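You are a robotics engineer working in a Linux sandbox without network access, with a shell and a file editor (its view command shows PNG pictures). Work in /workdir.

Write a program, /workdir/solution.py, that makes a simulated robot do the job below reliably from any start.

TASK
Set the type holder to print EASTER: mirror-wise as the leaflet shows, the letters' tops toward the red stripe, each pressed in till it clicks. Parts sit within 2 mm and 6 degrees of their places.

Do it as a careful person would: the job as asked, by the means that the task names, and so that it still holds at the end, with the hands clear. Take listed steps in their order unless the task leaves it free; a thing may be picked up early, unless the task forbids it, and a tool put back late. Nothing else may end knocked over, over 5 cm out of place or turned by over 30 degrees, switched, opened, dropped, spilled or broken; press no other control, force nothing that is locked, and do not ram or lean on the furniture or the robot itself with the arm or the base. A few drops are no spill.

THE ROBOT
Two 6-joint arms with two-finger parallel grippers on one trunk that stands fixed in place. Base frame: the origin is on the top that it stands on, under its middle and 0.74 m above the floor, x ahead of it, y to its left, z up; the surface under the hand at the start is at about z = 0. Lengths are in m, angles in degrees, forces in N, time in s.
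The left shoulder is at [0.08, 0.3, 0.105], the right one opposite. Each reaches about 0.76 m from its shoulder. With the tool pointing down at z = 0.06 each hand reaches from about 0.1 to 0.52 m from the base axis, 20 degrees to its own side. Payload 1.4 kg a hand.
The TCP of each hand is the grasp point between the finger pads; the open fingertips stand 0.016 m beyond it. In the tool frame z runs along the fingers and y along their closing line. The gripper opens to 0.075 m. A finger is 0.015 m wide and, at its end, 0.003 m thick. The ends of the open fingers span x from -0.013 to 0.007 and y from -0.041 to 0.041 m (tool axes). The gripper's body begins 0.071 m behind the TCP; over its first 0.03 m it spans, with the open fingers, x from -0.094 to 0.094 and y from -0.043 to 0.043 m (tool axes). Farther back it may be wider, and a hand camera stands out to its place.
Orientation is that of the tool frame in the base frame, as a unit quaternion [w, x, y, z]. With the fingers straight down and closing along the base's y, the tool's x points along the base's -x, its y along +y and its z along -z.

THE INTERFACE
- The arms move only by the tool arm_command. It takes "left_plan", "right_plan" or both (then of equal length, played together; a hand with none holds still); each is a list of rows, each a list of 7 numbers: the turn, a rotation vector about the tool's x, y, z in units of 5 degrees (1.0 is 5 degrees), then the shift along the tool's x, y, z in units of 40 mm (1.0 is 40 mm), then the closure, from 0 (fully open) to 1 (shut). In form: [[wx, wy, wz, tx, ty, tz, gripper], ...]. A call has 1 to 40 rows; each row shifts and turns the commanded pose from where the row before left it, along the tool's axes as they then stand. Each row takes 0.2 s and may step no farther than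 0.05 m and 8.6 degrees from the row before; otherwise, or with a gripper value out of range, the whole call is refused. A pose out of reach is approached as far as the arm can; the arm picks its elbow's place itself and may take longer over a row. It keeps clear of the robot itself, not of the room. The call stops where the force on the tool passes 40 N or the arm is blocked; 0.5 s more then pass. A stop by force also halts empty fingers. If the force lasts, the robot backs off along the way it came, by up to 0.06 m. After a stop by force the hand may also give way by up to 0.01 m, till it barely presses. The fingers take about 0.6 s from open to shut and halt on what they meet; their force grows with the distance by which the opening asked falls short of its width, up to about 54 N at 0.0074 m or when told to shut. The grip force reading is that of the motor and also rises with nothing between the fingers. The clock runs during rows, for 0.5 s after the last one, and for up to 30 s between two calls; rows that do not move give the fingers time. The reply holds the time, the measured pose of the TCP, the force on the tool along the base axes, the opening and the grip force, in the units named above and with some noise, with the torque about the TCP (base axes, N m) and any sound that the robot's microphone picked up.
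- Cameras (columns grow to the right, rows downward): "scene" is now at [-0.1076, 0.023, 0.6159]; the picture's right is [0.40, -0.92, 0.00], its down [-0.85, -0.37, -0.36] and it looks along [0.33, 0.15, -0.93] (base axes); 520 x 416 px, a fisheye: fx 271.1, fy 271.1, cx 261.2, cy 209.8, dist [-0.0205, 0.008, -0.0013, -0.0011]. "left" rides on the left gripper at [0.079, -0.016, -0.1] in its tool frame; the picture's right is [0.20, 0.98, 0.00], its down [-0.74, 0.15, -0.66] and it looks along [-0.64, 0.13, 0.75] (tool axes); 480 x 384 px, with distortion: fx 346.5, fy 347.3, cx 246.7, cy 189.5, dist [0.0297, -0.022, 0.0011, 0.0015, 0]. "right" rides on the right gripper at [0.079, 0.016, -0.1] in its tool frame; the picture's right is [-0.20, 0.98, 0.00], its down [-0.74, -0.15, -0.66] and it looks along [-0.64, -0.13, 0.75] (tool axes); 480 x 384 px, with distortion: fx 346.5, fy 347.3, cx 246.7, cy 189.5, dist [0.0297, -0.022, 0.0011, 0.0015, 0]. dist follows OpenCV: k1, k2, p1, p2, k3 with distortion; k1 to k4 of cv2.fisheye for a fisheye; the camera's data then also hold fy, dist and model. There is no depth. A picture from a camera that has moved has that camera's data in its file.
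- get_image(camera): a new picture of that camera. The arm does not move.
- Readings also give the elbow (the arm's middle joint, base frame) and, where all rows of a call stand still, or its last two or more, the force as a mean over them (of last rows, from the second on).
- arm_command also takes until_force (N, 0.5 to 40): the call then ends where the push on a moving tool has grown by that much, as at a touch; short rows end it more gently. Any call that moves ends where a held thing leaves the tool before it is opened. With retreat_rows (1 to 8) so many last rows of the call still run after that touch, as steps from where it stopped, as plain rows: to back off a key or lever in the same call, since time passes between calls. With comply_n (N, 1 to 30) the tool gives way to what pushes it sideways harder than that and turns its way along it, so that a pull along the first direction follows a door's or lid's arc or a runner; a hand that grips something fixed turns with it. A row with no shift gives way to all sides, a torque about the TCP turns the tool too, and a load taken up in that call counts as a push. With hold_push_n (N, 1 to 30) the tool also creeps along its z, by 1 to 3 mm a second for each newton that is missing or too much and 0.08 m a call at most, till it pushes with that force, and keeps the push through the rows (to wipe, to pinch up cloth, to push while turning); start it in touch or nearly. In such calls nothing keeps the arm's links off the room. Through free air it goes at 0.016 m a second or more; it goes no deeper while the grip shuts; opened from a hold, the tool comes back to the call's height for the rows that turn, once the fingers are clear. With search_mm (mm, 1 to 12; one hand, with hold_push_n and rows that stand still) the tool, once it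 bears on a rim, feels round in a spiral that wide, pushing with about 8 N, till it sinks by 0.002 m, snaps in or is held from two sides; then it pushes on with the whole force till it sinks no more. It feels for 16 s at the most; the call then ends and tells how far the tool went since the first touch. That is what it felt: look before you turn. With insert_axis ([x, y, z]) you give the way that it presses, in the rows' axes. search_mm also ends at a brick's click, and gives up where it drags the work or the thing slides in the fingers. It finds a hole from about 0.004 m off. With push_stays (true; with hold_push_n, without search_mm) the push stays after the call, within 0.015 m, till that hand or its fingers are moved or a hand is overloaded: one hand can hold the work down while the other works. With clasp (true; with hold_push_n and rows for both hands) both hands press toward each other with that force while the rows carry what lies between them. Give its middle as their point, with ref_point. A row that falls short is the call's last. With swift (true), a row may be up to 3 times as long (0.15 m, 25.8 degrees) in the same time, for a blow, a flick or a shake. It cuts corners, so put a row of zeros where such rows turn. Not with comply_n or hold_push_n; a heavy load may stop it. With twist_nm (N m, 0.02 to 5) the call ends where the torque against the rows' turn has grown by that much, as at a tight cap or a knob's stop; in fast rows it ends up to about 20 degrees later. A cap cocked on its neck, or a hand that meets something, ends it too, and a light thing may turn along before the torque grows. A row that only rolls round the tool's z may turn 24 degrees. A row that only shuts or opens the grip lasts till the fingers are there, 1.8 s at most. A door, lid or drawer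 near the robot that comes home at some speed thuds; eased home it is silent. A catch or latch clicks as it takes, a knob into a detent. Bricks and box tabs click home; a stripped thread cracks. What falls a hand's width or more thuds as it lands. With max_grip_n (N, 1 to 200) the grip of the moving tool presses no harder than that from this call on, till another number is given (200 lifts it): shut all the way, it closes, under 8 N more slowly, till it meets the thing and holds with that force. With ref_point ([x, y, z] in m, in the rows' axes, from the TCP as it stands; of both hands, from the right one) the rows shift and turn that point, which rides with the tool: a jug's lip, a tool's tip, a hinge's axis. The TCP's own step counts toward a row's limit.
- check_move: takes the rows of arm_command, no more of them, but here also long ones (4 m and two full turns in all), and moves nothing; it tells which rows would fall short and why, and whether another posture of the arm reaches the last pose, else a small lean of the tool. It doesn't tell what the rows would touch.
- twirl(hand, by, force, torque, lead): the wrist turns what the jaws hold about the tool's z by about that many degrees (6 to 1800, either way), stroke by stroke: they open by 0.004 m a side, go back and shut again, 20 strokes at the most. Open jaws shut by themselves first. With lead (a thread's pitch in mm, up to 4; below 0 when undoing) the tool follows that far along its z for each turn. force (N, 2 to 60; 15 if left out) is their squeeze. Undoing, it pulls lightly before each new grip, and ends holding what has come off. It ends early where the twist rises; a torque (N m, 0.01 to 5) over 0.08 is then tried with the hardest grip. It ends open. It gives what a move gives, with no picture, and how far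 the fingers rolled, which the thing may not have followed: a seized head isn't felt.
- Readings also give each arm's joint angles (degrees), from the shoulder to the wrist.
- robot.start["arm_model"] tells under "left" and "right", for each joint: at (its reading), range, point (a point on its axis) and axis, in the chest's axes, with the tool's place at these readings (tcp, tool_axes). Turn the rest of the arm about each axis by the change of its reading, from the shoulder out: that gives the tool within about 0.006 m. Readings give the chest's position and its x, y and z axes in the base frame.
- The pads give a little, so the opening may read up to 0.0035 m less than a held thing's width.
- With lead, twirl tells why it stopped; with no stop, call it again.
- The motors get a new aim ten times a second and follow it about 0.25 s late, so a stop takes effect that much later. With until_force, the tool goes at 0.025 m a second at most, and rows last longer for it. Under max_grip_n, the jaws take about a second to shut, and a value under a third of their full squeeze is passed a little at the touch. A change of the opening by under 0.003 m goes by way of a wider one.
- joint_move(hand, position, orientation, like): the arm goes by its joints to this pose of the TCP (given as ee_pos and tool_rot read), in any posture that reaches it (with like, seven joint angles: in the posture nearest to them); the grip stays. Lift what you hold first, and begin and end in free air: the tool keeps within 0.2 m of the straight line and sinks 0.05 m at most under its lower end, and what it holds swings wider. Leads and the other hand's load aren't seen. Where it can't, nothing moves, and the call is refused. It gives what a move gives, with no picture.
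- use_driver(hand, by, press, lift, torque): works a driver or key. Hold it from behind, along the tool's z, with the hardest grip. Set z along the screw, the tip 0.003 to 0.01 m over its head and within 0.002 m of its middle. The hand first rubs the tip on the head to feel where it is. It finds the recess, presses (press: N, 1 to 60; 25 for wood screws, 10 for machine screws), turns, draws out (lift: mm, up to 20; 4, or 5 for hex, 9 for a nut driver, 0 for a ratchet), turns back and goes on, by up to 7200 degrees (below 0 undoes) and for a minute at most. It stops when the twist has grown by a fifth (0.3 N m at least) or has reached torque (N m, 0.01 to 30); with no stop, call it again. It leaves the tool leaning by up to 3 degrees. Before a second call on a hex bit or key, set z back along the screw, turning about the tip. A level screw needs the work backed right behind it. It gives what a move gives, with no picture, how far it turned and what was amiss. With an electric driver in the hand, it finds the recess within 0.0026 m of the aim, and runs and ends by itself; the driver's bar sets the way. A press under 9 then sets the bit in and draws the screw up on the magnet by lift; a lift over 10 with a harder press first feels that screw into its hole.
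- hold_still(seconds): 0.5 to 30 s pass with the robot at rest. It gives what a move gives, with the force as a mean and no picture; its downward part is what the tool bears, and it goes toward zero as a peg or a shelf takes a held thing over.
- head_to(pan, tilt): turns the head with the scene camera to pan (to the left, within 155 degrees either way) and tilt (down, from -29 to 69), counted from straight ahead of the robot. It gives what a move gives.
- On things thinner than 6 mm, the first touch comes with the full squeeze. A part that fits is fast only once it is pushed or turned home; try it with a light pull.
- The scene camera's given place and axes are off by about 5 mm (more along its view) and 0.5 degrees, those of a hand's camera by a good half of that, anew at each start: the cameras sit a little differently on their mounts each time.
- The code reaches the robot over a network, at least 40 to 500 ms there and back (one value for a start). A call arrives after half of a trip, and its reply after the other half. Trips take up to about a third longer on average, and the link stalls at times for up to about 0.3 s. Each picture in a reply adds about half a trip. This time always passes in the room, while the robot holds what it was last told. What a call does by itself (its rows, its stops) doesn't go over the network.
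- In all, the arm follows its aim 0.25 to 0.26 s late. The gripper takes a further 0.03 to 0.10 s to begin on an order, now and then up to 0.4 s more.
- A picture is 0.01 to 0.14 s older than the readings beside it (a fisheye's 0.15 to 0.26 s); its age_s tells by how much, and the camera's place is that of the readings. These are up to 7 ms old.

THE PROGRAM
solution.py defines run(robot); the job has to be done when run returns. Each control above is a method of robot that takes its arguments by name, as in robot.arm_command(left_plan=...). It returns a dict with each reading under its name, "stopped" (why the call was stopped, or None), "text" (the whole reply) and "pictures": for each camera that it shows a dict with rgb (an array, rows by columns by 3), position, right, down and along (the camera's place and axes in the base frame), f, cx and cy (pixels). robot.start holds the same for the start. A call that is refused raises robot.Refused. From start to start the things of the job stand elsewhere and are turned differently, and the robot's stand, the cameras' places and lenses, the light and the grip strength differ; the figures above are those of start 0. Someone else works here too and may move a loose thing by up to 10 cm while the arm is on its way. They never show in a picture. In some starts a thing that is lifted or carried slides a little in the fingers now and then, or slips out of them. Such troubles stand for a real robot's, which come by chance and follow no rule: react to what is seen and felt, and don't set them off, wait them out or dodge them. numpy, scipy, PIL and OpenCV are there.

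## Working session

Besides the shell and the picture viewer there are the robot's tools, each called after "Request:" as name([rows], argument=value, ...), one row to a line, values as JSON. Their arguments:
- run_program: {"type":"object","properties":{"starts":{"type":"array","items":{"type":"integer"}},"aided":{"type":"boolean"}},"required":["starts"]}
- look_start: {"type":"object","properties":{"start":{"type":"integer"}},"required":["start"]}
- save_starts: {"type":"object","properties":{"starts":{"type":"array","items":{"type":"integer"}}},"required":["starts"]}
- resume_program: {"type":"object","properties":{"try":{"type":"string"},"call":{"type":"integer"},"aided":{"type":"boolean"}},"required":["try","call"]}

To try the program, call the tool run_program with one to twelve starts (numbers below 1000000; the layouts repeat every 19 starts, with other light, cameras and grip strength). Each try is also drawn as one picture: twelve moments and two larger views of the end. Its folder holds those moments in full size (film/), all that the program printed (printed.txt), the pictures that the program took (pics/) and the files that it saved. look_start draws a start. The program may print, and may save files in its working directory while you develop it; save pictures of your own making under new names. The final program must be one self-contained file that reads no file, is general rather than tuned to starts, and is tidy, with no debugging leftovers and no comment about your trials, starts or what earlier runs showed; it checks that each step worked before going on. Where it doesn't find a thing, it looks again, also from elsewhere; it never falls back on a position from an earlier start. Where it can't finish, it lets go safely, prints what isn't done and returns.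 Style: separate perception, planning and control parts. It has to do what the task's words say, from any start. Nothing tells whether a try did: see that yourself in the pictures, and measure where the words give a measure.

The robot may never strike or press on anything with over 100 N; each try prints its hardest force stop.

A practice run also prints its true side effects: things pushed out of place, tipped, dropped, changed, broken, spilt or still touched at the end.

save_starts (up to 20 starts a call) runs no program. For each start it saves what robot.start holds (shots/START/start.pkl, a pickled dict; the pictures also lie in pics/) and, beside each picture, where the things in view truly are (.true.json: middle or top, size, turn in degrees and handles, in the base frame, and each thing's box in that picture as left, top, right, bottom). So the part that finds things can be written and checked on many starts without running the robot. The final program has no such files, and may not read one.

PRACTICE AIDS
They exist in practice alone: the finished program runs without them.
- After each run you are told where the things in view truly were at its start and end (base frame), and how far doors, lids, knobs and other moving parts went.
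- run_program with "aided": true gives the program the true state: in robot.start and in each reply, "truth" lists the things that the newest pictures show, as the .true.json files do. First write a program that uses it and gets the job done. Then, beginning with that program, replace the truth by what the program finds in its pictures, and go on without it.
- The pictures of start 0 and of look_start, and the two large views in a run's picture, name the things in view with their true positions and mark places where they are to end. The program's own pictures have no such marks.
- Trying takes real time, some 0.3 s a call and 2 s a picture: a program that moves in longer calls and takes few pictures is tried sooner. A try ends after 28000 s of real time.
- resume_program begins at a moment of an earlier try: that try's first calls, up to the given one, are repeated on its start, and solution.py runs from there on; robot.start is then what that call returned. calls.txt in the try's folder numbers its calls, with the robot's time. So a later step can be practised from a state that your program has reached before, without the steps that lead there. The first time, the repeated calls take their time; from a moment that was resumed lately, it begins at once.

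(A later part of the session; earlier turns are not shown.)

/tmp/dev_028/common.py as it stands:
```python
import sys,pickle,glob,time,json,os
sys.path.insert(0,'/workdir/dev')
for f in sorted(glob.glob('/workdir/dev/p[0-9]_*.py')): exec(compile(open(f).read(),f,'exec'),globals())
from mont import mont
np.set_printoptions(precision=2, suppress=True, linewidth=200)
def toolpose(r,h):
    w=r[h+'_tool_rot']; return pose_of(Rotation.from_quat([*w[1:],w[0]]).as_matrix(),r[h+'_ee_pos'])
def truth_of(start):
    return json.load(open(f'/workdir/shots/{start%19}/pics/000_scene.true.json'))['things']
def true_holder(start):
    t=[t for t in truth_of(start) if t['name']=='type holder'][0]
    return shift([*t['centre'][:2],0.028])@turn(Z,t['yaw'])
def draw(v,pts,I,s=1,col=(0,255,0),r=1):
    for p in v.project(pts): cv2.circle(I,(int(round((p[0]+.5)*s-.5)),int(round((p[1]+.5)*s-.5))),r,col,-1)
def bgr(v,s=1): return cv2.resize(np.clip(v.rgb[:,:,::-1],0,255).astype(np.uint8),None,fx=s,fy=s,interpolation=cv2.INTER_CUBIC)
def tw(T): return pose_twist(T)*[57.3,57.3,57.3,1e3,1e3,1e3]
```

Request:
run_program(starts=[209,210,211,212,213,214,215,217,221,223,226,227])

```text
start 209: the program ran to its end; ended at 564 s after 319 calls; force stops 0; side effects: none; picture: runs/029_start209/film.png
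truly, at the start (base frame, m): letter e block middle [0.199, 0.233, 0.02], turned -18.0 degrees; letter a block middle [0.19, 0.088, 0.02], turned -138.0 degrees; letter s block middle [0.185, -0.109, 0.02], turned -142.0 degrees; letter t block middle [0.376, -0.135, 0.02], turned 75.0 degrees; letter e block middle [0.084, 0.041, 0.014], turned -96.0 degrees; letter r block middle [0.29, 0.152, 0.02], turned -53.0 degrees; letter y block middle [0.34, -0.235, 0.02], turned -90.0 degrees; letter p block middle [0.245, -0.17, 0.02], turned -90.0 degrees; letter stamp leaflet middle [0.557, 0.078, 0.133], turned -93.0 degrees; glue bottle middle [0.63, -0.5, 0.088], turned -110.0 degrees; project board middle [0.29, -0.02, 0.003], turned -90.0 degrees; type holder middle [0.265, -0.02, 0.017], turned -90.0 degrees; masking tape middle [0.52, -0.58, 0.013], turned 110.0 degrees; egg-shaped soap middle [0.22, 0.64, 0.009], turned -170.0 degrees
truly, at the end (base frame, m): letter e block middle [0.265, 0.021, 0.034], turned -90.0 degrees; letter a block middle [0.264, -0.06, 0.034], turned -90.0 degrees; letter s block middle [0.264, -0.033, 0.034], turned -90.0 degrees; letter t block middle [0.264, -0.006, 0.034], turned -90.0 degrees; letter e block middle [0.264, -0.087, 0.034], turned -91.0 degrees; letter r block middle [0.265, 0.048, 0.034], turned -91.0 degrees; letter y block middle [0.34, -0.235, 0.02], turned -90.0 degrees; letter p block middle [0.245, -0.17, 0.02], turned -90.0 degrees; masking tape middle [0.52, -0.58, 0.013], turned 110.0 degrees; type holder middle [0.264, -0.019, 0.017], turned -91.0 degrees
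EASTER is set: each letter clicked in and was seen in its slot.

start 210: the program ran to its end; ended at 560 s after 318 calls; force stops 0; side effects: none; picture: runs/029_start210/film.png
truly, at the start (base frame, m): letter e block middle [0.342, 0.241, 0.014], turned -134.0 degrees; letter a block middle [0.383, -0.062, 0.02], turned 34.0 degrees; letter s block middle [0.374, -0.014, 0.02], turned -17.0 degrees; letter t block middle [0.262, -0.063, 0.02], turned 179.0 degrees; letter e block middle [0.189, 0.051, 0.011], turned -163.0 degrees; letter r block middle [0.421, -0.109, 0.02], turned -88.0 degrees; letter y block middle [0.39, -0.285, 0.02], turned -90.0 degrees; letter p block middle [0.295, -0.22, 0.02], turned -90.0 degrees; project board middle [0.34, -0.07, 0.003], turned -90.0 degrees; type holder middle [0.315, -0.07, 0.017], turned -90.0 degrees; letter stamp leaflet middle [0.603, -0.114, 0.133], turned -87.0 degrees; egg-shaped soap middle [0.27, 0.59, 0.009], turned -170.0 degrees; glue bottle middle [0.68, -0.55, 0.088], turned -110.0 degrees; masking tape middle [0.57, -0.63, 0.013], turned 110.0 degrees
truly, at the end (base frame, m): letter e block middle [0.316, -0.029, 0.034], turned -89.0 degrees; letter a block middle [0.316, -0.11, 0.034], turned -90.0 degrees; letter s block middle [0.316, -0.083, 0.034], turned 90.0 degrees; letter t block middle [0.316, -0.056, 0.034], turned -89.0 degrees; letter e block middle [0.316, -0.137, 0.034], turned -90.0 degrees; letter r block middle [0.316, -0.002, 0.034], turned -89.0 degrees; letter p block middle [0.295, -0.22, 0.02], turned -90.0 degrees; letter y block middle [0.39, -0.285, 0.02], turned -90.0 degrees; type holder middle [0.316, -0.07, 0.017], turned -90.0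 degrees; project board middle [0.34, -0.07, 0.003], turned -90.0 degrees; masking tape middle [0.57, -0.63, 0.013], turned 110.0 degrees
EASTER is set: each letter clicked in and was seen in its slot.

start 211: the program ran to its end; ended at 585 s after 290 calls; force stops 0; side effects: none; picture: runs/029_start211/film.png
truly, at the start (base frame, m): letter e block middle [0.257, -0.169, 0.02], turned -151.0 degrees; letter a block middle [0.403, -0.083, 0.02], turned 67.0 degrees; letter s block middle [0.481, 0.171, 0.011], turned -142.0 degrees; letter t block middle [0.244, -0.036, 0.02], turned -79.0 degrees; letter e block middle [0.446, -0.273, 0.02], turned 108.0 degrees; letter r block middle [0.272, 0.02, 0.02], turned 175.0 degrees; letter y block middle [0.39, -0.335, 0.02], turned -90.0 degrees; letter p block middle [0.295, -0.27, 0.02], turned -90.0 degrees; project board middle [0.34, -0.12, 0.003], turned -90.0 degrees; type holder middle [0.315, -0.12, 0.017], turned -90.0 degrees; letter stamp leaflet middle [0.593, -0.176, 0.133], turned -93.0 degrees; egg-shaped soap middle [0.27, 0.54, 0.009], turned -170.0 degrees; glue bottle middle [0.68, -0.6, 0.088], turned -110.0 degrees; masking tape middle [0.57, -0.68, 0.013], turned 110.0 degrees
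truly, at the end (base frame, m): letter e block middle [0.316, -0.187, 0.034], turned -89.0 degrees; letter a block middle [0.316, -0.16, 0.034], turned -90.0 degrees; letter s block middle [0.316, -0.133, 0.034], turned 90.0 degrees; letter t block middle [0.316, -0.106, 0.034], turned -89.0 degrees; letter e block middle [0.316, -0.079, 0.034], turned -90.0 degrees; letter r block middle [0.316, -0.052, 0.034], turned -89.0 degrees; egg-shaped soap middle [0.27, 0.54, 0.009], turned -170.0 degrees; letter p block middle [0.295, -0.27, 0.02], turned -90.0 degrees; letter y block middle [0.39, -0.335, 0.02], turned -90.0 degrees; type holder middle [0.316, -0.12, 0.017], turned -90.0 degrees; project board middle [0.34, -0.12, 0.003], turned -90.0 degrees
EASTER is set: each letter clicked in and was seen in its slot.

start 212: the program ran to its end; ended at 602 s after 347 calls; force stops 0; side effects: none; picture: runs/029_start212/film.png
truly, at the start (base frame, m): letter e block middle [0.247, 0.107, 0.02], turned -70.0 degrees; letter a block middle [0.451, -0.292, 0.02], turned 148.0 degrees; letter s block middle [0.391, -0.185, 0.02], turned -101.0 degrees; letter t block middle [0.44, -0.038, 0.02], turned 154.0 degrees; letter e block middle [0.226, 0.157, 0.02], turned 106.0 degrees; letter r block middle [0.187, -0.134, 0.011], turned 165.0 degrees; letter y block middle [0.39, -0.335, 0.02], turned -90.0 degrees; letter p block middle [0.295, -0.27, 0.02], turned -90.0 degrees; project board middle [0.34, -0.12, 0.003], turned -90.0 degrees; type holder middle [0.315, -0.12, 0.017], turned -90.0 degrees; letter stamp leaflet middle [0.609, -0.133, 0.133], turned -95.0 degrees; egg-shaped soap middle [0.27, 0.54, 0.009], turned -170.0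 degrees; glue bottle middle [0.68, -0.6, 0.088], turned -110.0 degrees
truly, at the end (base frame, m): letter e block middle [0.315, -0.187, 0.034], turned -89.0 degrees; letter a block middle [0.315, -0.16, 0.034], turned -90.0 degrees; letter s block middle [0.315, -0.133, 0.034], turned -90.0 degrees; letter t block middle [0.315, -0.106, 0.034], turned -90.0 degrees; letter e block middle [0.315, -0.079, 0.034], turned -90.0 degrees; letter r block middle [0.315, -0.052, 0.034], turned -90.0 degrees; egg-shaped soap middle [0.27, 0.54, 0.009], turned -170.0 degrees; letter p block middle [0.295, -0.27, 0.02], turned -90.0 degrees; letter y block middle [0.39, -0.335, 0.02], turned -90.0 degrees; type holder middle [0.315, -0.12, 0.017], turned -90.0 degrees; project board middle [0.34, -0.12, 0.003], turned -90.0 degrees
Setback with the E: the E is not where it was
EASTER is set: each letter clicked in and was seen in its slot.

start 213: the program ran to its end; ended at 535 s after 310 calls; force stops 0; side effects: none; picture: runs/029_start213/film.png
truly, at the start (base frame, m): letter e block middle [0.38, -0.159, 0.02], turned -91.0 degrees; letter a block middle [0.251, -0.229, 0.02], turned 50.0 degrees; letter s block middle [0.387, 0.224, 0.014], turned -75.0 degrees; letter t block middle [0.453, -0.145, 0.02], turned -9.0 degrees; letter e block middle [0.384, -0.078, 0.02], turned 110.0 degrees; letter r block middle [0.35, 0.138, 0.02], turned -115.0 degrees; letter y block middle [0.39, -0.285, 0.02], turned -90.0 degrees; letter p block middle [0.295, -0.22, 0.02], turned -90.0 degrees; letter stamp leaflet middle [0.595, -0.143, 0.133], turned -89.0 degrees; project board middle [0.34, -0.07, 0.003], turned -90.0 degrees; type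 holder middle [0.315, -0.07, 0.017], turned -90.0 degrees; egg-shaped soap middle [0.27, 0.59, 0.009], turned -170.0 degrees; glue bottle middle [0.68, -0.55, 0.088], turned -110.0 degrees; masking tape middle [0.57, -0.63, 0.013], turned 110.0 degrees
truly, at the end (base frame, m): letter e block middle [0.315, -0.029, 0.034], turned -90.0 degrees; letter a block middle [0.315, -0.11, 0.034], turned -90.0 degrees; letter s block middle [0.315, -0.083, 0.034], turned -90.0 degrees; letter t block middle [0.315, -0.056, 0.034], turned -90.0 degrees; letter e block middle [0.315, -0.137, 0.034], turned -90.0 degrees; letter r block middle [0.315, -0.002, 0.034], turned -90.0 degrees; letter p block middle [0.295, -0.22, 0.02], turned -90.0 degrees; letter y block middle [0.39, -0.285, 0.02], turned -90.0 degrees; type holder middle [0.315, -0.07, 0.017], turned -90.0 degrees; project board middle [0.34, -0.07, 0.003], turned -90.0 degrees
EASTER is set: each letter clicked in and was seen in its slot.

start 214: the program ran to its end; ended at 473 s after 265 calls; force stops 0; side effects: none; picture: runs/029_start214/film.png
truly, at the start (base frame, m): letter e block middle [0.243, -0.095, 0.02], turned -160.0 degrees; letter a block middle [0.272, -0.367, 0.02], turned 89.0 degrees; letter s block middle [0.428, 0.137, 0.02], turned 28.0 degrees; letter t block middle [0.345, -0.263, 0.02], turned -81.0 degrees; letter e block middle [0.376, -0.133, 0.02], turned -48.0 degrees; letter r block middle [0.337, 0.142, 0.02], turned 81.0 degrees; letter y block middle [0.39, -0.335, 0.02], turned -90.0 degrees; letter p block middle [0.295, -0.27, 0.02], turned -90.0 degrees; project board middle [0.34, -0.12, 0.003], turned -90.0 degrees; type holder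 middle [0.315, -0.12, 0.017], turned -90.0 degrees; egg-shaped soap middle [0.27, 0.54, 0.009], turned -170.0 degrees; letter stamp leaflet middle [0.618, -0.075, 0.133], turned -87.0 degrees; glue bottle middle [0.68, -0.6, 0.088], turned -110.0 degrees
truly, at the end (base frame, m): letter e block middle [0.314, -0.08, 0.034], turned -90.0 degrees; letter a block middle [0.314, -0.161, 0.034], turned -90.0 degrees; letter s block middle [0.314, -0.134, 0.034], turned -90.0 degrees; letter t block middle [0.314, -0.107, 0.034], turned -90.0 degrees; letter e block middle [0.313, -0.188, 0.034], turned -90.0 degrees; letter r block middle [0.314, -0.053, 0.034], turned -90.0 degrees; letter p block middle [0.295, -0.27, 0.02], turned -90.0 degrees; letter y block middle [0.39, -0.335, 0.02], turned -90.0 degrees; type holder middle [0.314, -0.12, 0.017], turned -90.0 degrees; project board middle [0.34, -0.12, 0.003], turned -90.0 degrees
EASTER is set: each letter clicked in and was seen in its slot.

start 215: the program ran to its end; ended at 473 s after 274 calls; force stops 0; side effects: none; picture: runs/029_start215/film.png
truly, at the start (base frame, m): letter e block middle [0.183, 0.086, 0.02], turned -60.0 degrees; letter a block middle [0.342, -0.149, 0.02], turned -16.0 degrees; letter s block middle [0.358, 0.039, 0.02], turned -160.0 degrees; letter t block middle [0.182, -0.164, 0.02], turned 148.0 degrees; letter e block middle [0.28, 0.116, 0.02], turned 126.0 degrees; letter r block middle [0.172, -0.044, 0.02], turned 129.0 degrees; letter y block middle [0.34, -0.235, 0.02], turned -90.0 degrees; letter p block middle [0.245, -0.17, 0.02], turned -90.0 degrees; letter stamp leaflet middle [0.556, -0.08, 0.133], turned -88.0 degrees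; glue bottle middle [0.63, -0.5, 0.088], turned -110.0 degrees; project board middle [0.29, -0.02, 0.003], turned -90.0 degrees; type holder middle [0.265, -0.02, 0.017], turned -90.0 degrees; masking tape middle [0.52, -0.58, 0.013], turned 110.0 degrees; egg-shaped soap middle [0.22, 0.64, 0.009], turned -170.0 degrees
truly, at the end (base frame, m): letter e block middle [0.266, 0.021, 0.034], turned -89.0 degrees; letter a block middle [0.266, -0.06, 0.034], turned -90.0 degrees; letter s block middle [0.266, -0.033, 0.034], turned -89.0 degrees; letter t block middle [0.266, -0.006, 0.034], turned -89.0 degrees; letter e block middle [0.266, -0.087, 0.034], turned -90.0 degrees; letter r block middle [0.266, 0.048, 0.034], turned -90.0 degrees; letter y block middle [0.34, -0.235, 0.02], turned -90.0 degrees; letter p block middle [0.245, -0.17, 0.02], turned -90.0 degrees; masking tape middle [0.52, -0.58, 0.013], turned 110.0 degrees; type holder middle [0.266, -0.019, 0.017], turned -90.0 degrees; project board middle [0.29, -0.02, 0.003], turned -90.0 degrees
EASTER is set: each letter clicked in and was seen in its slot.

start 217: the program ran to its end; ended at 586 s after 339 calls; force stops 0; side effects: none; picture: runs/029_start217/film.png
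truly, at the start (base frame, m): letter e block middle [0.191, 0.133, 0.02], turned 74.0 degrees; letter s block middle [0.34, -0.141, 0.02], turned -106.0 degrees; letter t block middle [0.15, -0.015, 0.011], turned 13.0 degrees; letter e block middle [0.217, 0.209, 0.014], turned 176.0 degrees; letter r block middle [0.377, 0.049, 0.02], turned 60.0 degrees; letter y block middle [0.34, -0.335, 0.02], turned -90.0 degrees; letter stamp leaflet middle [0.553, -0.191, 0.133], turned -90.0 degrees; letter p block middle [0.245, -0.27, 0.02], turned -90.0 degrees; project board middle [0.29, -0.12, 0.003], turned -90.0 degrees; type holder middle [0.265, -0.12, 0.017], turned -90.0 degrees; egg-shaped soap middle [0.22, 0.54, 0.009], turned -170.0 degrees; glue bottle middle [0.63, -0.6, 0.088], turned -110.0 degrees
truly, at the end (base frame, m): letter e block middle [0.263, -0.187, 0.034], turned -90.0 degrees; letter a block middle [0.264, -0.16, 0.034], turned -91.0 degrees; letter s block middle [0.264, -0.133, 0.034], turned -91.0 degrees; letter t block middle [0.265, -0.106, 0.034], turned -90.0 degrees; letter e block middle [0.265, -0.079, 0.034], turned -90.0 degrees; letter r block middle [0.265, -0.052, 0.034], turned -92.0 degrees; letter p block middle [0.245, -0.27, 0.02], turned -90.0 degrees; letter y block middle [0.34, -0.335, 0.02], turned -90.0 degrees; type holder middle [0.264, -0.12, 0.017], turned -91.0 degrees; project board middle [0.29, -0.12, 0.003], turned -90.0 degrees; masking tape middle [0.52, -0.68, 0.013], turned 110.0 degrees
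EASTER is set: each letter clicked in and was seen in its slot.

start 221: the program ran to its end; ended at 594 s after 327 calls; force stops 0; side effects: none; picture: runs/029_start221/film.png
truly, at the start (base frame, m): letter e block middle [0.433, -0.11, 0.02], turned -51.0 degrees; letter a block middle [0.173, 0.099, 0.014], turned 92.0 degrees; letter s block middle [0.225, 0.139, 0.02], turned 35.0 degrees; letter t block middle [0.444, 0.14, 0.02], turned -70.0 degrees; letter e block middle [0.247, -0.118, 0.02], turned -149.0 degrees; letter r block middle [0.414, 0.308, 0.02], turned 170.0 degrees; letter y block middle [0.39, -0.185, 0.02], turned -90.0 degrees; letter p block middle [0.295, -0.12, 0.02], turned -90.0 degrees; project board middle [0.34, 0.03, 0.003], turned -90.0 degrees; type holder middle [0.315, 0.03, 0.017], turned -90.0 degrees; masking tape middle [0.57, -0.53, 0.013], turned 110.0 degrees; glue bottle middle [0.68, -0.45, 0.088], turned -110.0 degrees; letter stamp leaflet middle [0.591, -0.003, 0.133], turned -93.0 degrees; egg-shaped soap middle [0.27, 0.69, 0.009], turned -170.0 degrees
truly, at the end (base frame, m): letter e block middle [0.315, 0.071, 0.034], turned -89.0 degrees; letter a block middle [0.315, -0.01, 0.034], turned -89.0 degrees; letter s block middle [0.315, 0.017, 0.034], turned 91.0 degrees; letter t block middle [0.315, 0.044, 0.034], turned -90.0 degrees; letter e block middle [0.316, -0.037, 0.034], turned -90.0 degrees; letter r block middle [0.315, 0.098, 0.034], turned -90.0 degrees; letter y block middle [0.39, -0.185, 0.02], turned -90.0 degrees; letter p block middle [0.295, -0.12, 0.02], turned -90.0 degrees; masking tape middle [0.57, -0.53, 0.013], turned 110.0 degrees; type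 holder middle [0.315, 0.03, 0.017], turned -90.0 degrees; project board middle [0.34, 0.03, 0.003], turned -90.0 degrees
Setback with the A: the A is not where it was
EASTER is set: each letter clicked in and was seen in its slot.

start 223: the program ran to its end; ended at 463 s after 271 calls; force stops 0; side effects: none; picture: runs/029_start223/film.png
truly, at the start (base frame, m): letter e block middle [0.439, -0.242, 0.02], turned -41.0 degrees; letter a block middle [0.418, -0.174, 0.02], turned 45.0 degrees; letter s block middle [0.305, 0.103, 0.02], turned 73.0 degrees; letter t block middle [0.378, -0.083, 0.02], turned 154.0 degrees; letter e block middle [0.388, -0.229, 0.02], turned -59.0 degrees; letter r block middle [0.433, 0.01, 0.02], turned 158.0 degrees; letter y block middle [0.39, -0.385, 0.02], turned -90.0 degrees; letter p block middle [0.295, -0.32, 0.02], turned -90.0 degrees; project board middle [0.34, -0.17, 0.003], turned -90.0 degrees; type holder middle [0.315, -0.17, 0.017], turned -90.0 degrees; letter stamp leaflet middle [0.6, -0.084, 0.133], turned -85.0 degrees
truly, at the end (base frame, m): letter e block middle [0.316, -0.129, 0.034], turned -90.0 degrees; letter a block middle [0.314, -0.21, 0.034], turned -90.0 degrees; letter s block middle [0.315, -0.183, 0.034], turned 89.0 degrees; letter t block middle [0.315, -0.156, 0.034], turned -91.0 degrees; letter e block middle [0.314, -0.237, 0.034], turned -90.0 degrees; letter r block middle [0.316, -0.102, 0.034], turned -90.0 degrees; egg-shaped soap middle [0.27, 0.49, 0.009], turned -170.0 degrees; letter p block middle [0.295, -0.32, 0.02], turned -90.0 degrees; letter y block middle [0.39, -0.385, 0.02], turned -90.0 degrees; type holder middle [0.315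, -0.169, 0.017], turned -91.0 degrees; project board middle [0.34, -0.17, 0.003], turned -90.0 degrees
EASTER is set: each letter clicked in and was seen in its slot.

start 226: the program ran to its end; ended at 641 s after 341 calls; force stops 0; side effects: none; picture: runs/029_start226/film.png
truly, at the start (base frame, m): letter e block middle [0.109, 0.061, 0.017], turned -116.0 degrees; letter a block middle [0.351, -0.244, 0.02], turned 148.0 degrees; letter s block middle [0.098, -0.041, 0.011], turned 164.0 degrees; letter t block middle [0.277, -0.123, 0.02], turned 31.0 degrees; letter e block middle [0.348, -0.071, 0.02], turned 96.0 degrees; letter r block middle [0.125, 0.009, 0.02], turned 119.0 degrees; letter y block middle [0.29, -0.335, 0.02], turned -90.0 degrees; letter stamp leaflet middle [0.493, -0.157, 0.133], turned -89.0 degrees; letter p block middle [0.195, -0.27, 0.02], turned -90.0 degrees; project board middle [0.24, -0.12, 0.003], turned -90.0 degrees; type holder middle [0.215, -0.12, 0.017], turned -90.0 degrees; egg-shaped soap middle [0.17, 0.54, 0.009], turned -170.0 degrees; glue bottle middle [0.58, -0.6, 0.088], turned -110.0 degrees; masking tape middle [0.47, -0.68, 0.013], turned 110.0 degrees
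truly, at the end (base frame, m): letter e block middle [0.215, -0.079, 0.034], turned -90.0 degrees; letter a block middle [0.214, -0.16, 0.034], turned -90.0 degrees; letter s block middle [0.214, -0.133, 0.034], turned 90.0 degrees; letter t block middle [0.215, -0.106, 0.034], turned -91.0 degrees; letter e block middle [0.214, -0.187, 0.034], turned -91.0 degrees; letter r block middle [0.215, -0.052, 0.034], turned -90.0 degrees; letter y block middle [0.29, -0.335, 0.02], turned -90.0 degrees; letter p block middle [0.195, -0.27, 0.02], turned -90.0 degrees; type holder middle [0.214, -0.119, 0.017], turned -91.0 degrees; project board middle [0.24, -0.12, 0.003], turned -90.0 degrees; masking tape middle [0.47, -0.68, 0.013], turned 110.0 degrees; letter stamp leaflet middle [0.493, -0.157, 0.133], turned -89.0 degrees; glue bottle middle [0.58, -0.6, 0.088], turned -110.0 degrees
EASTER is set: each letter clicked in and was seen in its slot.

start 227: the program ran to its end; ended at 467 s after 259 calls; force stops 0; side effects: none; picture: runs/029_start227/film.png
truly, at the start (base frame, m): letter e block middle [0.204, 0.159, 0.014], turned 7.0 degrees; letter a block middle [0.377, -0.064, 0.02], turned 77.0 degrees; letter s block middle [0.241, -0.155, 0.02], turned -96.0 degrees; letter t block middle [0.377, -0.274, 0.02], turned -126.0 degrees; letter e block middle [0.24, -0.254, 0.02], turned 126.0 degrees; letter r block middle [0.239, -0.043, 0.02], turned -136.0 degrees; letter y block middle [0.39, -0.385, 0.02], turned -90.0 degrees; letter p block middle [0.295, -0.32, 0.02], turned -90.0 degrees; project board middle [0.34, -0.17, 0.003], turned -90.0 degrees; type holder middle [0.315, -0.17, 0.017], turned -90.0 degrees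; letter stamp leaflet middle [0.597, -0.047, 0.133], turned -90.0 degrees
truly, at the end (base frame, m): letter e block middle [0.315, -0.129, 0.034], turned -91.0 degrees; letter a block middle [0.314, -0.21, 0.034], turned -90.0 degrees; letter s block middle [0.314, -0.183, 0.034], turned -91.0 degrees; letter t block middle [0.314, -0.156, 0.034], turned -91.0 degrees; letter e block middle [0.313, -0.237, 0.034], turned -91.0 degrees; letter r block middle [0.315, -0.102, 0.034], turned -91.0 degrees; egg-shaped soap middle [0.27, 0.49, 0.009], turned -170.0 degrees; letter p block middle [0.295, -0.32, 0.02], turned -90.0 degrees; letter y block middle [0.39, -0.385, 0.02], turned -90.0 degrees; type holder middle [0.314, -0.169, 0.017], turned -91.0 degrees; project board middle [0.34, -0.17, 0.003], turned -90.0 degrees
EASTER is set: each letter clicked in and was seen in its slot.
```

Request:
run_program(starts=[95007,95009,95010,95011,95013,95015,95016])

```text
start 95007: the program ran to its end; ended at 409 s after 250 calls; force stops 0; side effects: none; picture: runs/030_start95007/film.png
truly, at the start (base frame, m): letter e block middle [0.382, 0.083, 0.02], turned 30.0 degrees; letter a block middle [0.37, -0.176, 0.02], turned 78.0 degrees; letter s block middle [0.374, -0.009, 0.02], turned -20.0 degrees; letter t block middle [0.368, -0.241, 0.02], turned -56.0 degrees; letter e block middle [0.374, -0.099, 0.02], turned -167.0 degrees; letter r block middle [0.427, 0.182, 0.016], turned 79.0 degrees; letter y block middle [0.34, -0.285, 0.02], turned -90.0 degrees; letter p block middle [0.245, -0.22, 0.02], turned -90.0 degrees; project board middle [0.29, -0.07, 0.003], turned -90.0 degrees; type holder middle [0.265,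 -0.07, 0.017], turned -90.0 degrees; letter stamp leaflet middle [0.556, -0.06, 0.133], turned -91.0 degrees; glue bottle middle [0.63, -0.55, 0.088], turned -110.0 degrees; egg-shaped soap middle [0.22, 0.59, 0.009], turned -170.0 degrees
truly, at the end (base frame, m): letter e block middle [0.265, -0.029, 0.034], turned -91.0 degrees; letter a block middle [0.264, -0.11, 0.034], turned -90.0 degrees; letter s block middle [0.265, -0.083, 0.034], turned -90.0 degrees; letter t block middle [0.265, -0.056, 0.034], turned -90.0 degrees; letter e block middle [0.264, -0.137, 0.034], turned -90.0 degrees; letter r block middle [0.265, -0.002, 0.034], turned -91.0 degrees; letter y block middle [0.34, -0.285, 0.02], turned -90.0 degrees; letter p block middle [0.245, -0.22, 0.02], turned -90.0 degrees; type holder middle [0.265, -0.07, 0.017], turned -90.0 degrees; project board middle [0.29, -0.07, 0.003], turned -90.0 degrees; masking tape middle [0.52, -0.63, 0.013], turned 110.0 degrees
EASTER is set: each letter clicked in and was seen in its slot.

start 95009: the program ran to its end; ended at 462 s after 242 calls; force stops 0; side effects: none; picture: runs/030_start95009/film.png
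truly, at the start (base frame, m): letter e block middle [0.233, -0.194, 0.02], turned 173.0 degrees; letter a block middle [0.205, -0.297, 0.017], turned 121.0 degrees; letter s block middle [0.435, -0.188, 0.02], turned 87.0 degrees; letter e block middle [0.431, 0.04, 0.02], turned -137.0 degrees; letter r block middle [0.28, -0.005, 0.02], turned -8.0 degrees; project board middle [0.34, -0.22, 0.003], turned -90.0 degrees; type holder middle [0.315, -0.22, 0.017], turned -90.0 degrees; letter p block middle [0.295, -0.37, 0.02], turned -90.0 degrees; letter y block middle [0.39, -0.435, 0.02], turned -90.0 degrees; letter stamp leaflet middle [0.575, -0.28, 0.133], turned -91.0 degrees
truly, at the end (base frame, m): letter e block middle [0.315, -0.287, 0.034], turned -91.0 degrees; letter a block middle [0.315, -0.26, 0.034], turned -91.0 degrees; letter s block middle [0.315, -0.233, 0.034], turned 90.0 degrees; letter t block middle [0.315, -0.206, 0.034], turned -91.0 degrees; letter e block middle [0.315, -0.179, 0.034], turned -91.0 degrees; letter r block middle [0.315, -0.152, 0.034], turned -90.0 degrees; egg-shaped soap middle [0.27, 0.44, 0.009], turned -170.0 degrees; letter p block middle [0.295, -0.37, 0.02], turned -90.0 degrees; letter y block middle [0.39, -0.435, 0.02], turned -90.0 degrees; type holder middle [0.315, -0.22, 0.017], turned -90.0 degrees; project board middle [0.34, -0.22, 0.003], turned -90.0 degrees; letter stamp leaflet middle [0.575, -0.28, 0.133], turned -91.0 degrees
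EASTER is set: each letter clicked in and was seen in its slot.

start 95010: the program ran to its end; ended at 497 s after 274 calls; force stops 0; side effects: none; picture: runs/030_start95010/film.png
truly, at the start (base frame, m): letter e block middle [0.352, 0.018, 0.02], turned 47.0 degrees; letter a block middle [0.248, -0.084, 0.02], turned 54.0 degrees; letter s block middle [0.386, -0.063, 0.02], turned -43.0 degrees; letter e block middle [0.228, 0.118, 0.018], turned 43.0 degrees; letter r block middle [0.346, 0.075, 0.02], turned 121.0 degrees; letter y block middle [0.39, -0.385, 0.02], turned -90.0 degrees; letter p block middle [0.295, -0.32, 0.02], turned -90.0 degrees; project board middle [0.34, -0.17, 0.003], turned -90.0 degrees; type holder middle [0.315, -0.17, 0.017], turned -90.0 degrees; letter stamp leaflet middle [0.582, -0.158, 0.133], turned -93.0 degrees
truly, at the end (base frame, m): letter e block middle [0.315, -0.238, 0.034], turned -90.0 degrees; letter a block middle [0.315, -0.211, 0.034], turned -91.0 degrees; letter s block middle [0.315, -0.184, 0.034], turned -91.0 degrees; letter t block middle [0.315, -0.157, 0.034], turned -90.0 degrees; letter e block middle [0.315, -0.13, 0.034], turned -89.0 degrees; letter r block middle [0.315, -0.103, 0.034], turned -90.0 degrees; egg-shaped soap middle [0.27, 0.49, 0.009], turned -170.0 degrees; letter p block middle [0.295, -0.32, 0.02], turned -90.0 degrees; letter y block middle [0.39, -0.385, 0.02], turned -90.0 degrees; type holder middle [0.315, -0.17, 0.017], turned -90.0 degrees; project board middle [0.34, -0.17, 0.003], turned -90.0 degrees
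EASTER is set: each letter clicked in and was seen in its slot.

start 95011: the program ran to its end; ended at 1310 s after 1817 calls; force stops 0; side effects: none; picture: runs/030_start95011/film.png
truly, at the start (base frame, m): letter e block middle [0.349, -0.068, 0.02], turned 102.0 degrees; letter a block middle [0.276, -0.185, 0.02], turned -67.0 degrees; letter s block middle [0.273, -0.008, 0.02], turned -16.0 degrees; letter t block middle [0.122, -0.098, 0.02], turned 138.0 degrees; letter e block middle [0.339, 0.075, 0.02], turned -35.0 degrees; letter r block middle [0.187, -0.001, 0.02], turned 103.0 degrees; letter stamp leaflet middle [0.493, -0.251, 0.133], turned -93.0 degrees; project board middle [0.24, -0.17, 0.003], turned -90.0 degrees; type holder middle [0.215, -0.17, 0.017], turned -90.0 degrees; letter p block middle [0.195, -0.32, 0.02], turned -90.0 degrees; egg-shaped soap middle [0.17, 0.49, 0.009], turned -170.0 degrees
truly, at the end (base frame, m): letter e block middle [0.214, -0.237, 0.034], turned -90.0 degrees; letter a block middle [0.214, -0.21, 0.034], turned -90.0 degrees; letter s block middle [0.215, -0.183, 0.034], turned -91.0 degrees; letter t block middle [0.028, -0.086, 0.011], turned 14.0 degrees; letter e block middle [0.215, -0.129, 0.034], turned -91.0 degrees; letter r block middle [0.215, -0.102, 0.034], turned -90.0 degrees; letter p block middle [0.195, -0.32, 0.02], turned -90.0 degrees; letter y block middle [0.29, -0.385, 0.02], turned -90.0 degrees; type holder middle [0.215, -0.17, 0.017], turned -91.0 degrees; project board middle [0.24, -0.17, 0.003], turned -90.0 degrees; letter stamp leaflet middle [0.493, -0.251, 0.133], turned -93.0 degrees; masking tape middle [0.47, -0.73, 0.013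], turned 110.0 degrees
Setback with the T: the T slipped out of the fingers
Setback with the T: no hand can take the T
Setback with the T: no hand can take the T
Setback with the T: no hand can take the T
Setback with the T: no hand can take the T
Setback with the T: no hand can take the T
Setback with the T: no hand can take the T
Setback with the T: no hand can take the T
Setback with the T: no hand can take the T
Setback with the T: no hand can take the T
Setback with the T: no hand can take the T
Setback with the T: no hand can take the T
Setback with the T: no hand can take the T
Setback with the T: no hand can take the T
Setback with the T: no hand can take the T
Setback with the T: no hand can take the T
Setback with the T: no hand can take the T
Setback with the T: no hand can take the T
Not done: letter 4 (T), not set.

start 95013: the program ran to its end; ended at 466 s after 237 calls; force stops 0; side effects: none; picture: runs/030_start95013/film.png
truly, at the start (base frame, m): letter e block middle [0.185, -0.132, 0.02], turned -50.0 degrees; letter a block middle [0.156, -0.226, 0.017], turned -127.0 degrees; letter s block middle [0.384, -0.174, 0.02], turned -137.0 degrees; letter e block middle [0.353, -0.091, 0.02], turned 126.0 degrees; letter r block middle [0.185, 0.072, 0.02], turned -153.0 degrees; letter y block middle [0.34, -0.385, 0.02], turned -90.0 degrees; letter p block middle [0.245, -0.32, 0.02], turned -90.0 degrees; letter stamp leaflet middle [0.559, -0.186, 0.133], turned -97.0 degrees; project board middle [0.29, -0.17, 0.003], turned -90.0 degrees; type holder middle [0.265, -0.17, 0.017], turned -90.0 degrees; glue bottle middle [0.63, -0.65, 0.088], turned -110.0 degrees
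truly, at the end (base frame, m): letter e block middle [0.265, -0.237, 0.034], turned -90.0 degrees; letter a block middle [0.265, -0.21, 0.034], turned -89.0 degrees; letter s block middle [0.265, -0.183, 0.034], turned -90.0 degrees; letter t block middle [0.265, -0.156, 0.034], turned -89.0 degrees; letter e block middle [0.264, -0.129, 0.034], turned -89.0 degrees; letter r block middle [0.264, -0.102, 0.034], turned -89.0 degrees; egg-shaped soap middle [0.22, 0.49, 0.009], turned -170.0 degrees; letter p block middle [0.245, -0.32, 0.02], turned -90.0 degrees; letter y block middle [0.34, -0.385, 0.02], turned -90.0 degrees; type holder middle [0.265, -0.17, 0.017], turned -90.0 degrees; project board middle [0.29, -0.17, 0.003], turned -90.0 degrees; letter stamp leaflet middle [0.559, -0.186, 0.133], turned -97.0 degrees
EASTER is set: each letter clicked in and was seen in its slot.

start 95015: the program ran to its end; ended at 488 s after 312 calls; force stops 0; side effects: none; picture: runs/030_start95015/film.png
truly, at the start (base frame, m): letter e block middle [0.394, 0.152, 0.014], turned 144.0 degrees; letter s block middle [0.185, -0.174, 0.02], turned 68.0 degrees; letter t block middle [0.345, -0.2, 0.02], turned -19.0 degrees; letter e block middle [0.078, -0.15, 0.014], turned -26.0 degrees; letter r block middle [0.389, -0.126, 0.02], turned 170.0 degrees; letter y block middle [0.34, -0.385, 0.02], turned -90.0 degrees; letter p block middle [0.245, -0.32, 0.02], turned -90.0 degrees; project board middle [0.29, -0.17, 0.003], turned -90.0 degrees; type holder middle [0.265, -0.17, 0.017], turned -90.0 degrees; letter stamp leaflet middle [0.553, -0.072, 0.133], turned -88.0 degrees; egg-shaped soap middle [0.22, 0.49, 0.009],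 turned -170.0 degrees; glue bottle middle [0.63, -0.65, 0.088], turned -110.0 degrees
truly, at the end (base frame, m): letter e block middle [0.266, -0.129, 0.034], turned -91.0 degrees; letter a block middle [0.265, -0.21, 0.034], turned -91.0 degrees; letter s block middle [0.265, -0.183, 0.034], turned 88.0 degrees; letter t block middle [0.266, -0.156, 0.034], turned -91.0 degrees; letter e block middle [0.265, -0.237, 0.034], turned -91.0 degrees; letter r block middle [0.266, -0.102, 0.034], turned -90.0 degrees; egg-shaped soap middle [0.22, 0.49, 0.009], turned -170.0 degrees; letter p block middle [0.245, -0.32, 0.02], turned -90.0 degrees; letter y block middle [0.34, -0.385, 0.02], turned -90.0 degrees; type holder middle [0.266, -0.17, 0.017], turned -91.0 degrees; project board middle [0.29, -0.17, 0.003], turned -90.0 degrees
Setback with the E: the E is not where it was
EASTER is set: each letter clicked in and was seen in its slot.

start 95016: the program ran to its end; ended at 477 s after 260 calls; force stops 0; side effects: none; picture: runs/030_start95016/film.png
truly, at the start (base frame, m): letter e block middle [0.352, 0.04, 0.02], turned -82.0 degrees; letter a block middle [0.349, -0.113, 0.02], turned -75.0 degrees; letter s block middle [0.353, -0.299, 0.02], turned 120.0 degrees; letter t block middle [0.382, -0.225, 0.02], turned 131.0 degrees; letter e block middle [0.207, -0.188, 0.02], turned -85.0 degrees; letter r block middle [0.205, 0.104, 0.014], turned 2.0 degrees; letter stamp leaflet middle [0.553, -0.227, 0.133], turned -85.0 degrees; project board middle [0.29, -0.22, 0.003], turned -90.0 degrees; letter y block middle [0.34, -0.435, 0.02], turned -90.0 degrees; type holder middle [0.265, -0.22, 0.017], turned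 -90.0 degrees; letter p block middle [0.245, -0.37, 0.02], turned -90.0 degrees
truly, at the end (base frame, m): letter e block middle [0.266, -0.179, 0.034], turned -91.0 degrees; letter a block middle [0.265, -0.26, 0.034], turned -91.0 degrees; letter s block middle [0.265, -0.233, 0.034], turned -90.0 degrees; letter t block middle [0.265, -0.206, 0.034], turned -91.0 degrees; letter e block middle [0.264, -0.287, 0.034], turned -90.0 degrees; letter r block middle [0.266, -0.152, 0.034], turned -91.0 degrees; egg-shaped soap middle [0.22, 0.44, 0.009], turned -170.0 degrees; letter p block middle [0.245, -0.37, 0.02], turned -90.0 degrees; letter y block middle [0.34, -0.435, 0.02], turned -90.0 degrees; type holder middle [0.265, -0.219, 0.017], turned -91.0 degrees; project board middle [0.29, -0.22, 0.003], turned -90.0 degrees; letter stamp leaflet middle [0.553, -0.227, 0.133], turned -85.0 degrees
Setback with the A: the fingers did not close on the A
EASTER is set: each letter clicked in and was seen in its slot.
```

```bash
cd /workdir; cp solution.py /tmp/solution_029.py; ls runs/029_start217 runs/029_start217/film; ls runs/029_start217/pics | tail -6; tail -5 runs/029_start217/calls.txt | cut -c1-200
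```

```text
runs/029_start217:
calls.txt
film
film.png
pics
printed.txt
solution.py

runs/029_start217/film:
00_0s.png
01_26s.png
02_70s.png
03_108s.png
04_136s.png
05_198s.png
06_251s.png
07_311s.png
08_402s.png
09_473s.png
10_509s.png
11_586s.png
369_left.json
369_left.png
378_left.json
378_left.png
381_left.json
381_left.png
335 573.8 s check_move
336 579.2 s arm_command
337 579.2 s get_image
338 579.5 s check_move
339 585.9 s arm_command
```

View /workdir/runs/030_start95011/film.png

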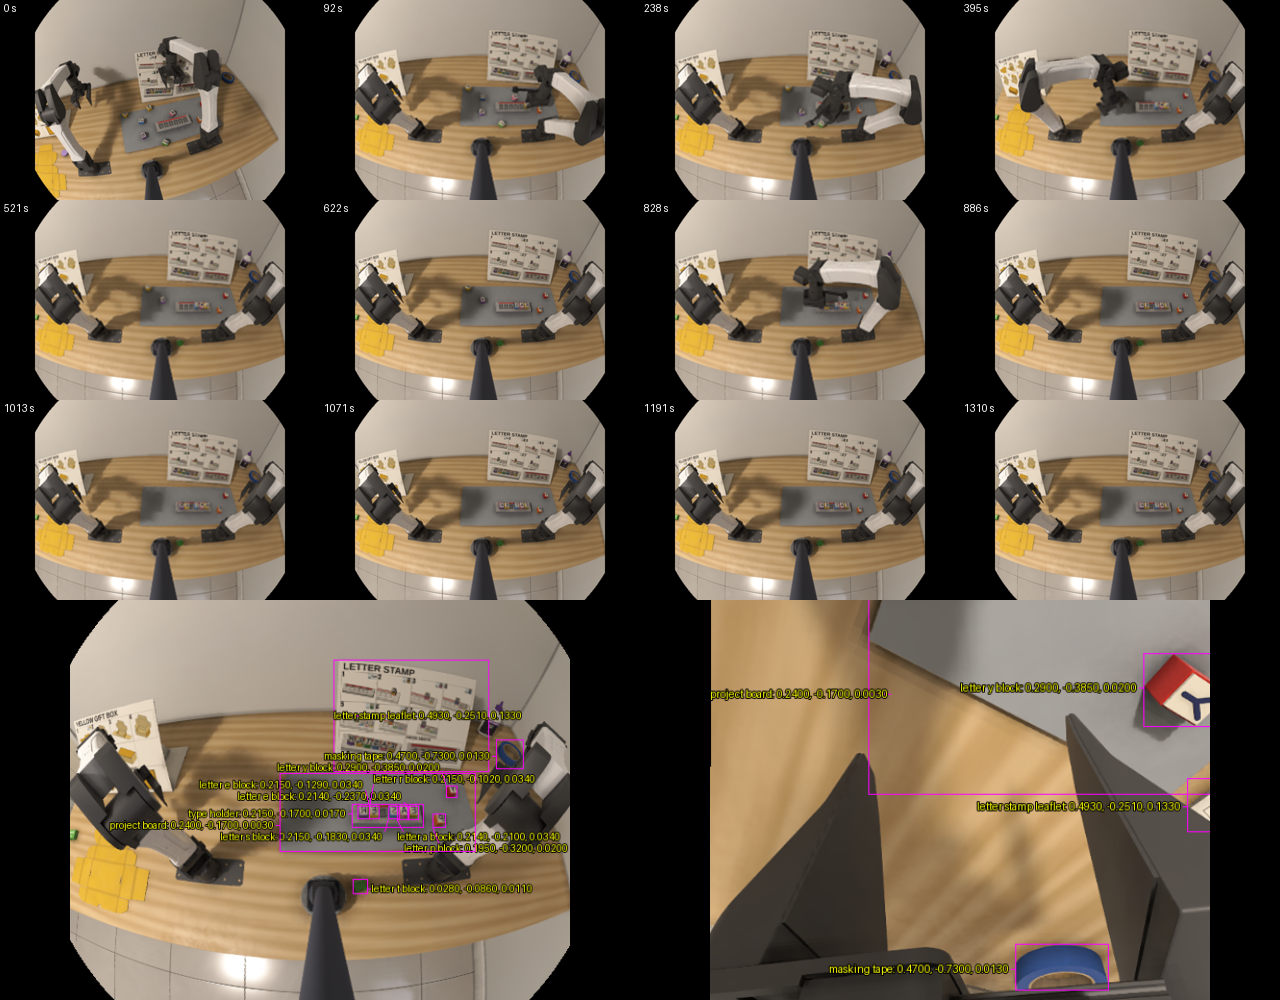

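```bash
cd /workdir; ls runs/030_start95011/pics | wc -l; ls runs/030_start95011/pics | grep png | head -120 | tr '\n' ' '; sed -n '120,175p' runs/030_start95011/calls.txt | tr '\n' ';' | cut -c1-2500; cat dev/t14.py
```

```text
300
000_left.png 000_right.png 000_scene.png 009_scene.png 010_scene.png 011_right.png 015_right.png 019_right.png 022_right.png 027_right.png 031_right.png 034_right.png 039_right.png 041_right.png 045_right.png 050_right.png 052_right.png 054_right.png 057_right.png 060_right.png 062_right.png 073_scene.png 074_scene.png 078_right.png 082_right.png 084_right.png 087_right.png 092_right.png 094_right.png 097_right.png 099_right.png 1005_right.png 1008_right.png 1010_right.png 1013_right.png 1017_right.png 1019_right.png 101_right.png 1021_right.png 1023_right.png 1025_right.png 1034_scene.png 1035_scene.png 1038_right.png 111_scene.png 1125_scene.png 1126_scene.png 1129_left.png 112_scene.png 1134_left.png 1139_right.png 115_right.png 119_right.png 1227_scene.png 1228_scene.png 122_right.png 1232_left.png 1237_right.png 124_right.png 127_right.png 1325_scene.png 1326_scene.png 1329_right.png 132_right.png 1332_right.png 134_right.png 136_right.png 138_right.png 1415_scene.png 1416_scene.png 1419_right.png 148_scene.png 149_scene.png 1502_scene.png 1503_scene.png 1506_right.png 152_right.png 156_right.png 158_right.png 1593_scene.png 1594_scene.png 1597_right.png 161_right.png 167_scene.png 1680_scene.png 1681_scene.png 1684_right.png 168_scene.png 1691_left.png 171_right.png 175_left.png 1775_scene.png 1776_scene.png 1779_right.png 178_left.png 181_left.png 185_left.png 1860_right.png 1863_right.png 188_left.png 277_scene.png 278_scene.png 281_right.png 370_scene.png 371_scene.png 374_left.png 377_left.png 381_left.png 384_left.png 472_scene.png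 473_scene.png 476_left.png 482_right.png 566_scene.png 567_scene.png 570_right.png 658_scene.png 659_scene.png 662_right.png 750_scene.png 120 222.5 s arm_command;121 222.7 s get_image;122 223.3 s get_image;123 225.3 s check_move;124 230.2 s arm_command;125 230.4 s get_image;126 234.3 s check_move;127 238.0 s arm_command;128 238.2 s get_image;129 240.5 s arm_command;130 240.7 s get_image;131 242.1 s arm_command;132 243.8 s arm_command;133 244.0 s get_image;134 245.6 s check_move;135 247.7 s arm_command;136 248.0 s check_move;137 252.9 s arm_command;138 253.1 s get_image;139 253.8 s get_image;140 255.7 s check_move;141 263.4 s arm_command;142 263.6 s get_image;143 265.4 s check_move;144 273.1 s arm_command;145 273.4 s get_image;146 273.8 s check_move;147 281.3 s arm_command;148 281.5 s get_image;149 282.4 s check_move;150 287.0 s arm_command;151 287.2 s get_image;152 287.9 s check_move;153 292.4 s arm_command;154 292.6 s get_image;155 293.4 s check_move;156 301.9 s arm_command;157 302.1 s get_image;158 302.7 s check_move;159 302.9 s check_move;160 303.1 s check_move;161 303.3 s check_move;162 303.6 s check_move;163 303.8 s check_move;164 304.0 s check_move;165 304.2 s check_move;166 304.6 s check_move;167 304.8 s check_move;168 305.0 s check_move;169 305.2 s check_move;170 305.4 s check_move;171 305.6 s check_move;172 305.9 s check_move;173 306.1 s check_move;174 306.4 s check_move;175 306.6 s check_move;
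from common import *
def setup(s):
    st=pickle.load(open(f'shots/{s}/start.pkl','rb'))
    arms={}
    for h in ('right','left'):
        arms[h]=Arm(Kinematics(st['arm_model'][h],shift(st['chest position'])),inverse(toolpose(st,h))@View(st['pictures'][h]).read_pose)
    T=truth_of(s); H=true_holder(s)
    L=[x for x in T if 'stamp' in x['name']][0]; L=shift([*L['centre'][:2],0])@turn(Z,L['yaw'])@shift([0,-0.0965,0])
    w=World(H,shift([H[0,3]+.025,H[1,3],.006])@turn(Z,-90),L)
    for f in ('scene','left','right'):
        for t in json.load(open(f'shots/{s}/pics/000_{f}.true.json'))['things']:
            if t['name'].endswith('block') and not any(np.linalg.norm(b.place-t['centre'])<.005 for b in w.blocks):
                P=shift(t['centre'])@turn(Z,t['yaw'])
                if t['tilt']>45: P=P@RESTING[1]
                w.blocks.append(Block(t['name'][7].upper(),P,True,True))
    return arms,w
def desc(T):
    yaw=angle_about(Z,Y,T[:3,1]); return '(%.2f,%.2f y%d p%d)'%(T[0,3],T[1,3],round(yaw),round(angle_about(T[:3,1],-Z,T[:3,2])))
if __name__=='__main__':
  for s in map(int,sys.argv[1:]):
    arms,w=setup(s); t0=time.time(); n=0
    print('start',s)
    for slot,l in enumerate(WORD):
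        c=[b for b in w.blocks if b.letter==l]
        if not c: print('  ',l,'unseen'); w.filled.add(slot); continue
        b=min(c,key=lambda b:b.place[1]); out=[]
        for i in range(6):
            p=Planner(w,arms,l,slot,b.place,b); g=Chooser().ranked(p.grasps(b)); n+=1
            if not g: out.append('NO GRASP '+str(b.place)); w.blocks.remove(b); break
            side,G,up=g[0]; w.blocks.remove(b)
            P,seat=Chooser().ranked(p.destinations(side,inverse(G)))[0]
            r=next(plan_routes(arms[side],w,arms[side].joints(shift(HOVER*up)@b.pose@G),arms[side].joints(shift(HOVER*Z)@P@G),0.028,inverse(G)),None)
            out.append(side[0]+desc(b.pose@G)+'>'+('SEAT' if seat else '')+desc(P@G)+(' NOROUTE' if r is None else ''))
            if seat: break
            yaw=angle_about(Z,Y,(P@G)[:3,1]); P=shift(P[:3,3])@turn(Z,yaw)@STANDS[stand_index(turn(Z,-yaw)@P)]; P[2,3]=w.floor_height(P[:3,3])+half_height(P)
            b=Block(l,P,True,True); w.blocks.append(b)
        w.filled.add(slot); print('  ',l,' '.join(out))
    print('  ',n,'picks %.1fs'%(time.time()-t0))
```

Request:
save_starts(starts=[95011])

```text
shots/95011: start.pkl, pics/000_scene.true.json, pics/000_right.true.json, pics/000_left.true.json
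```

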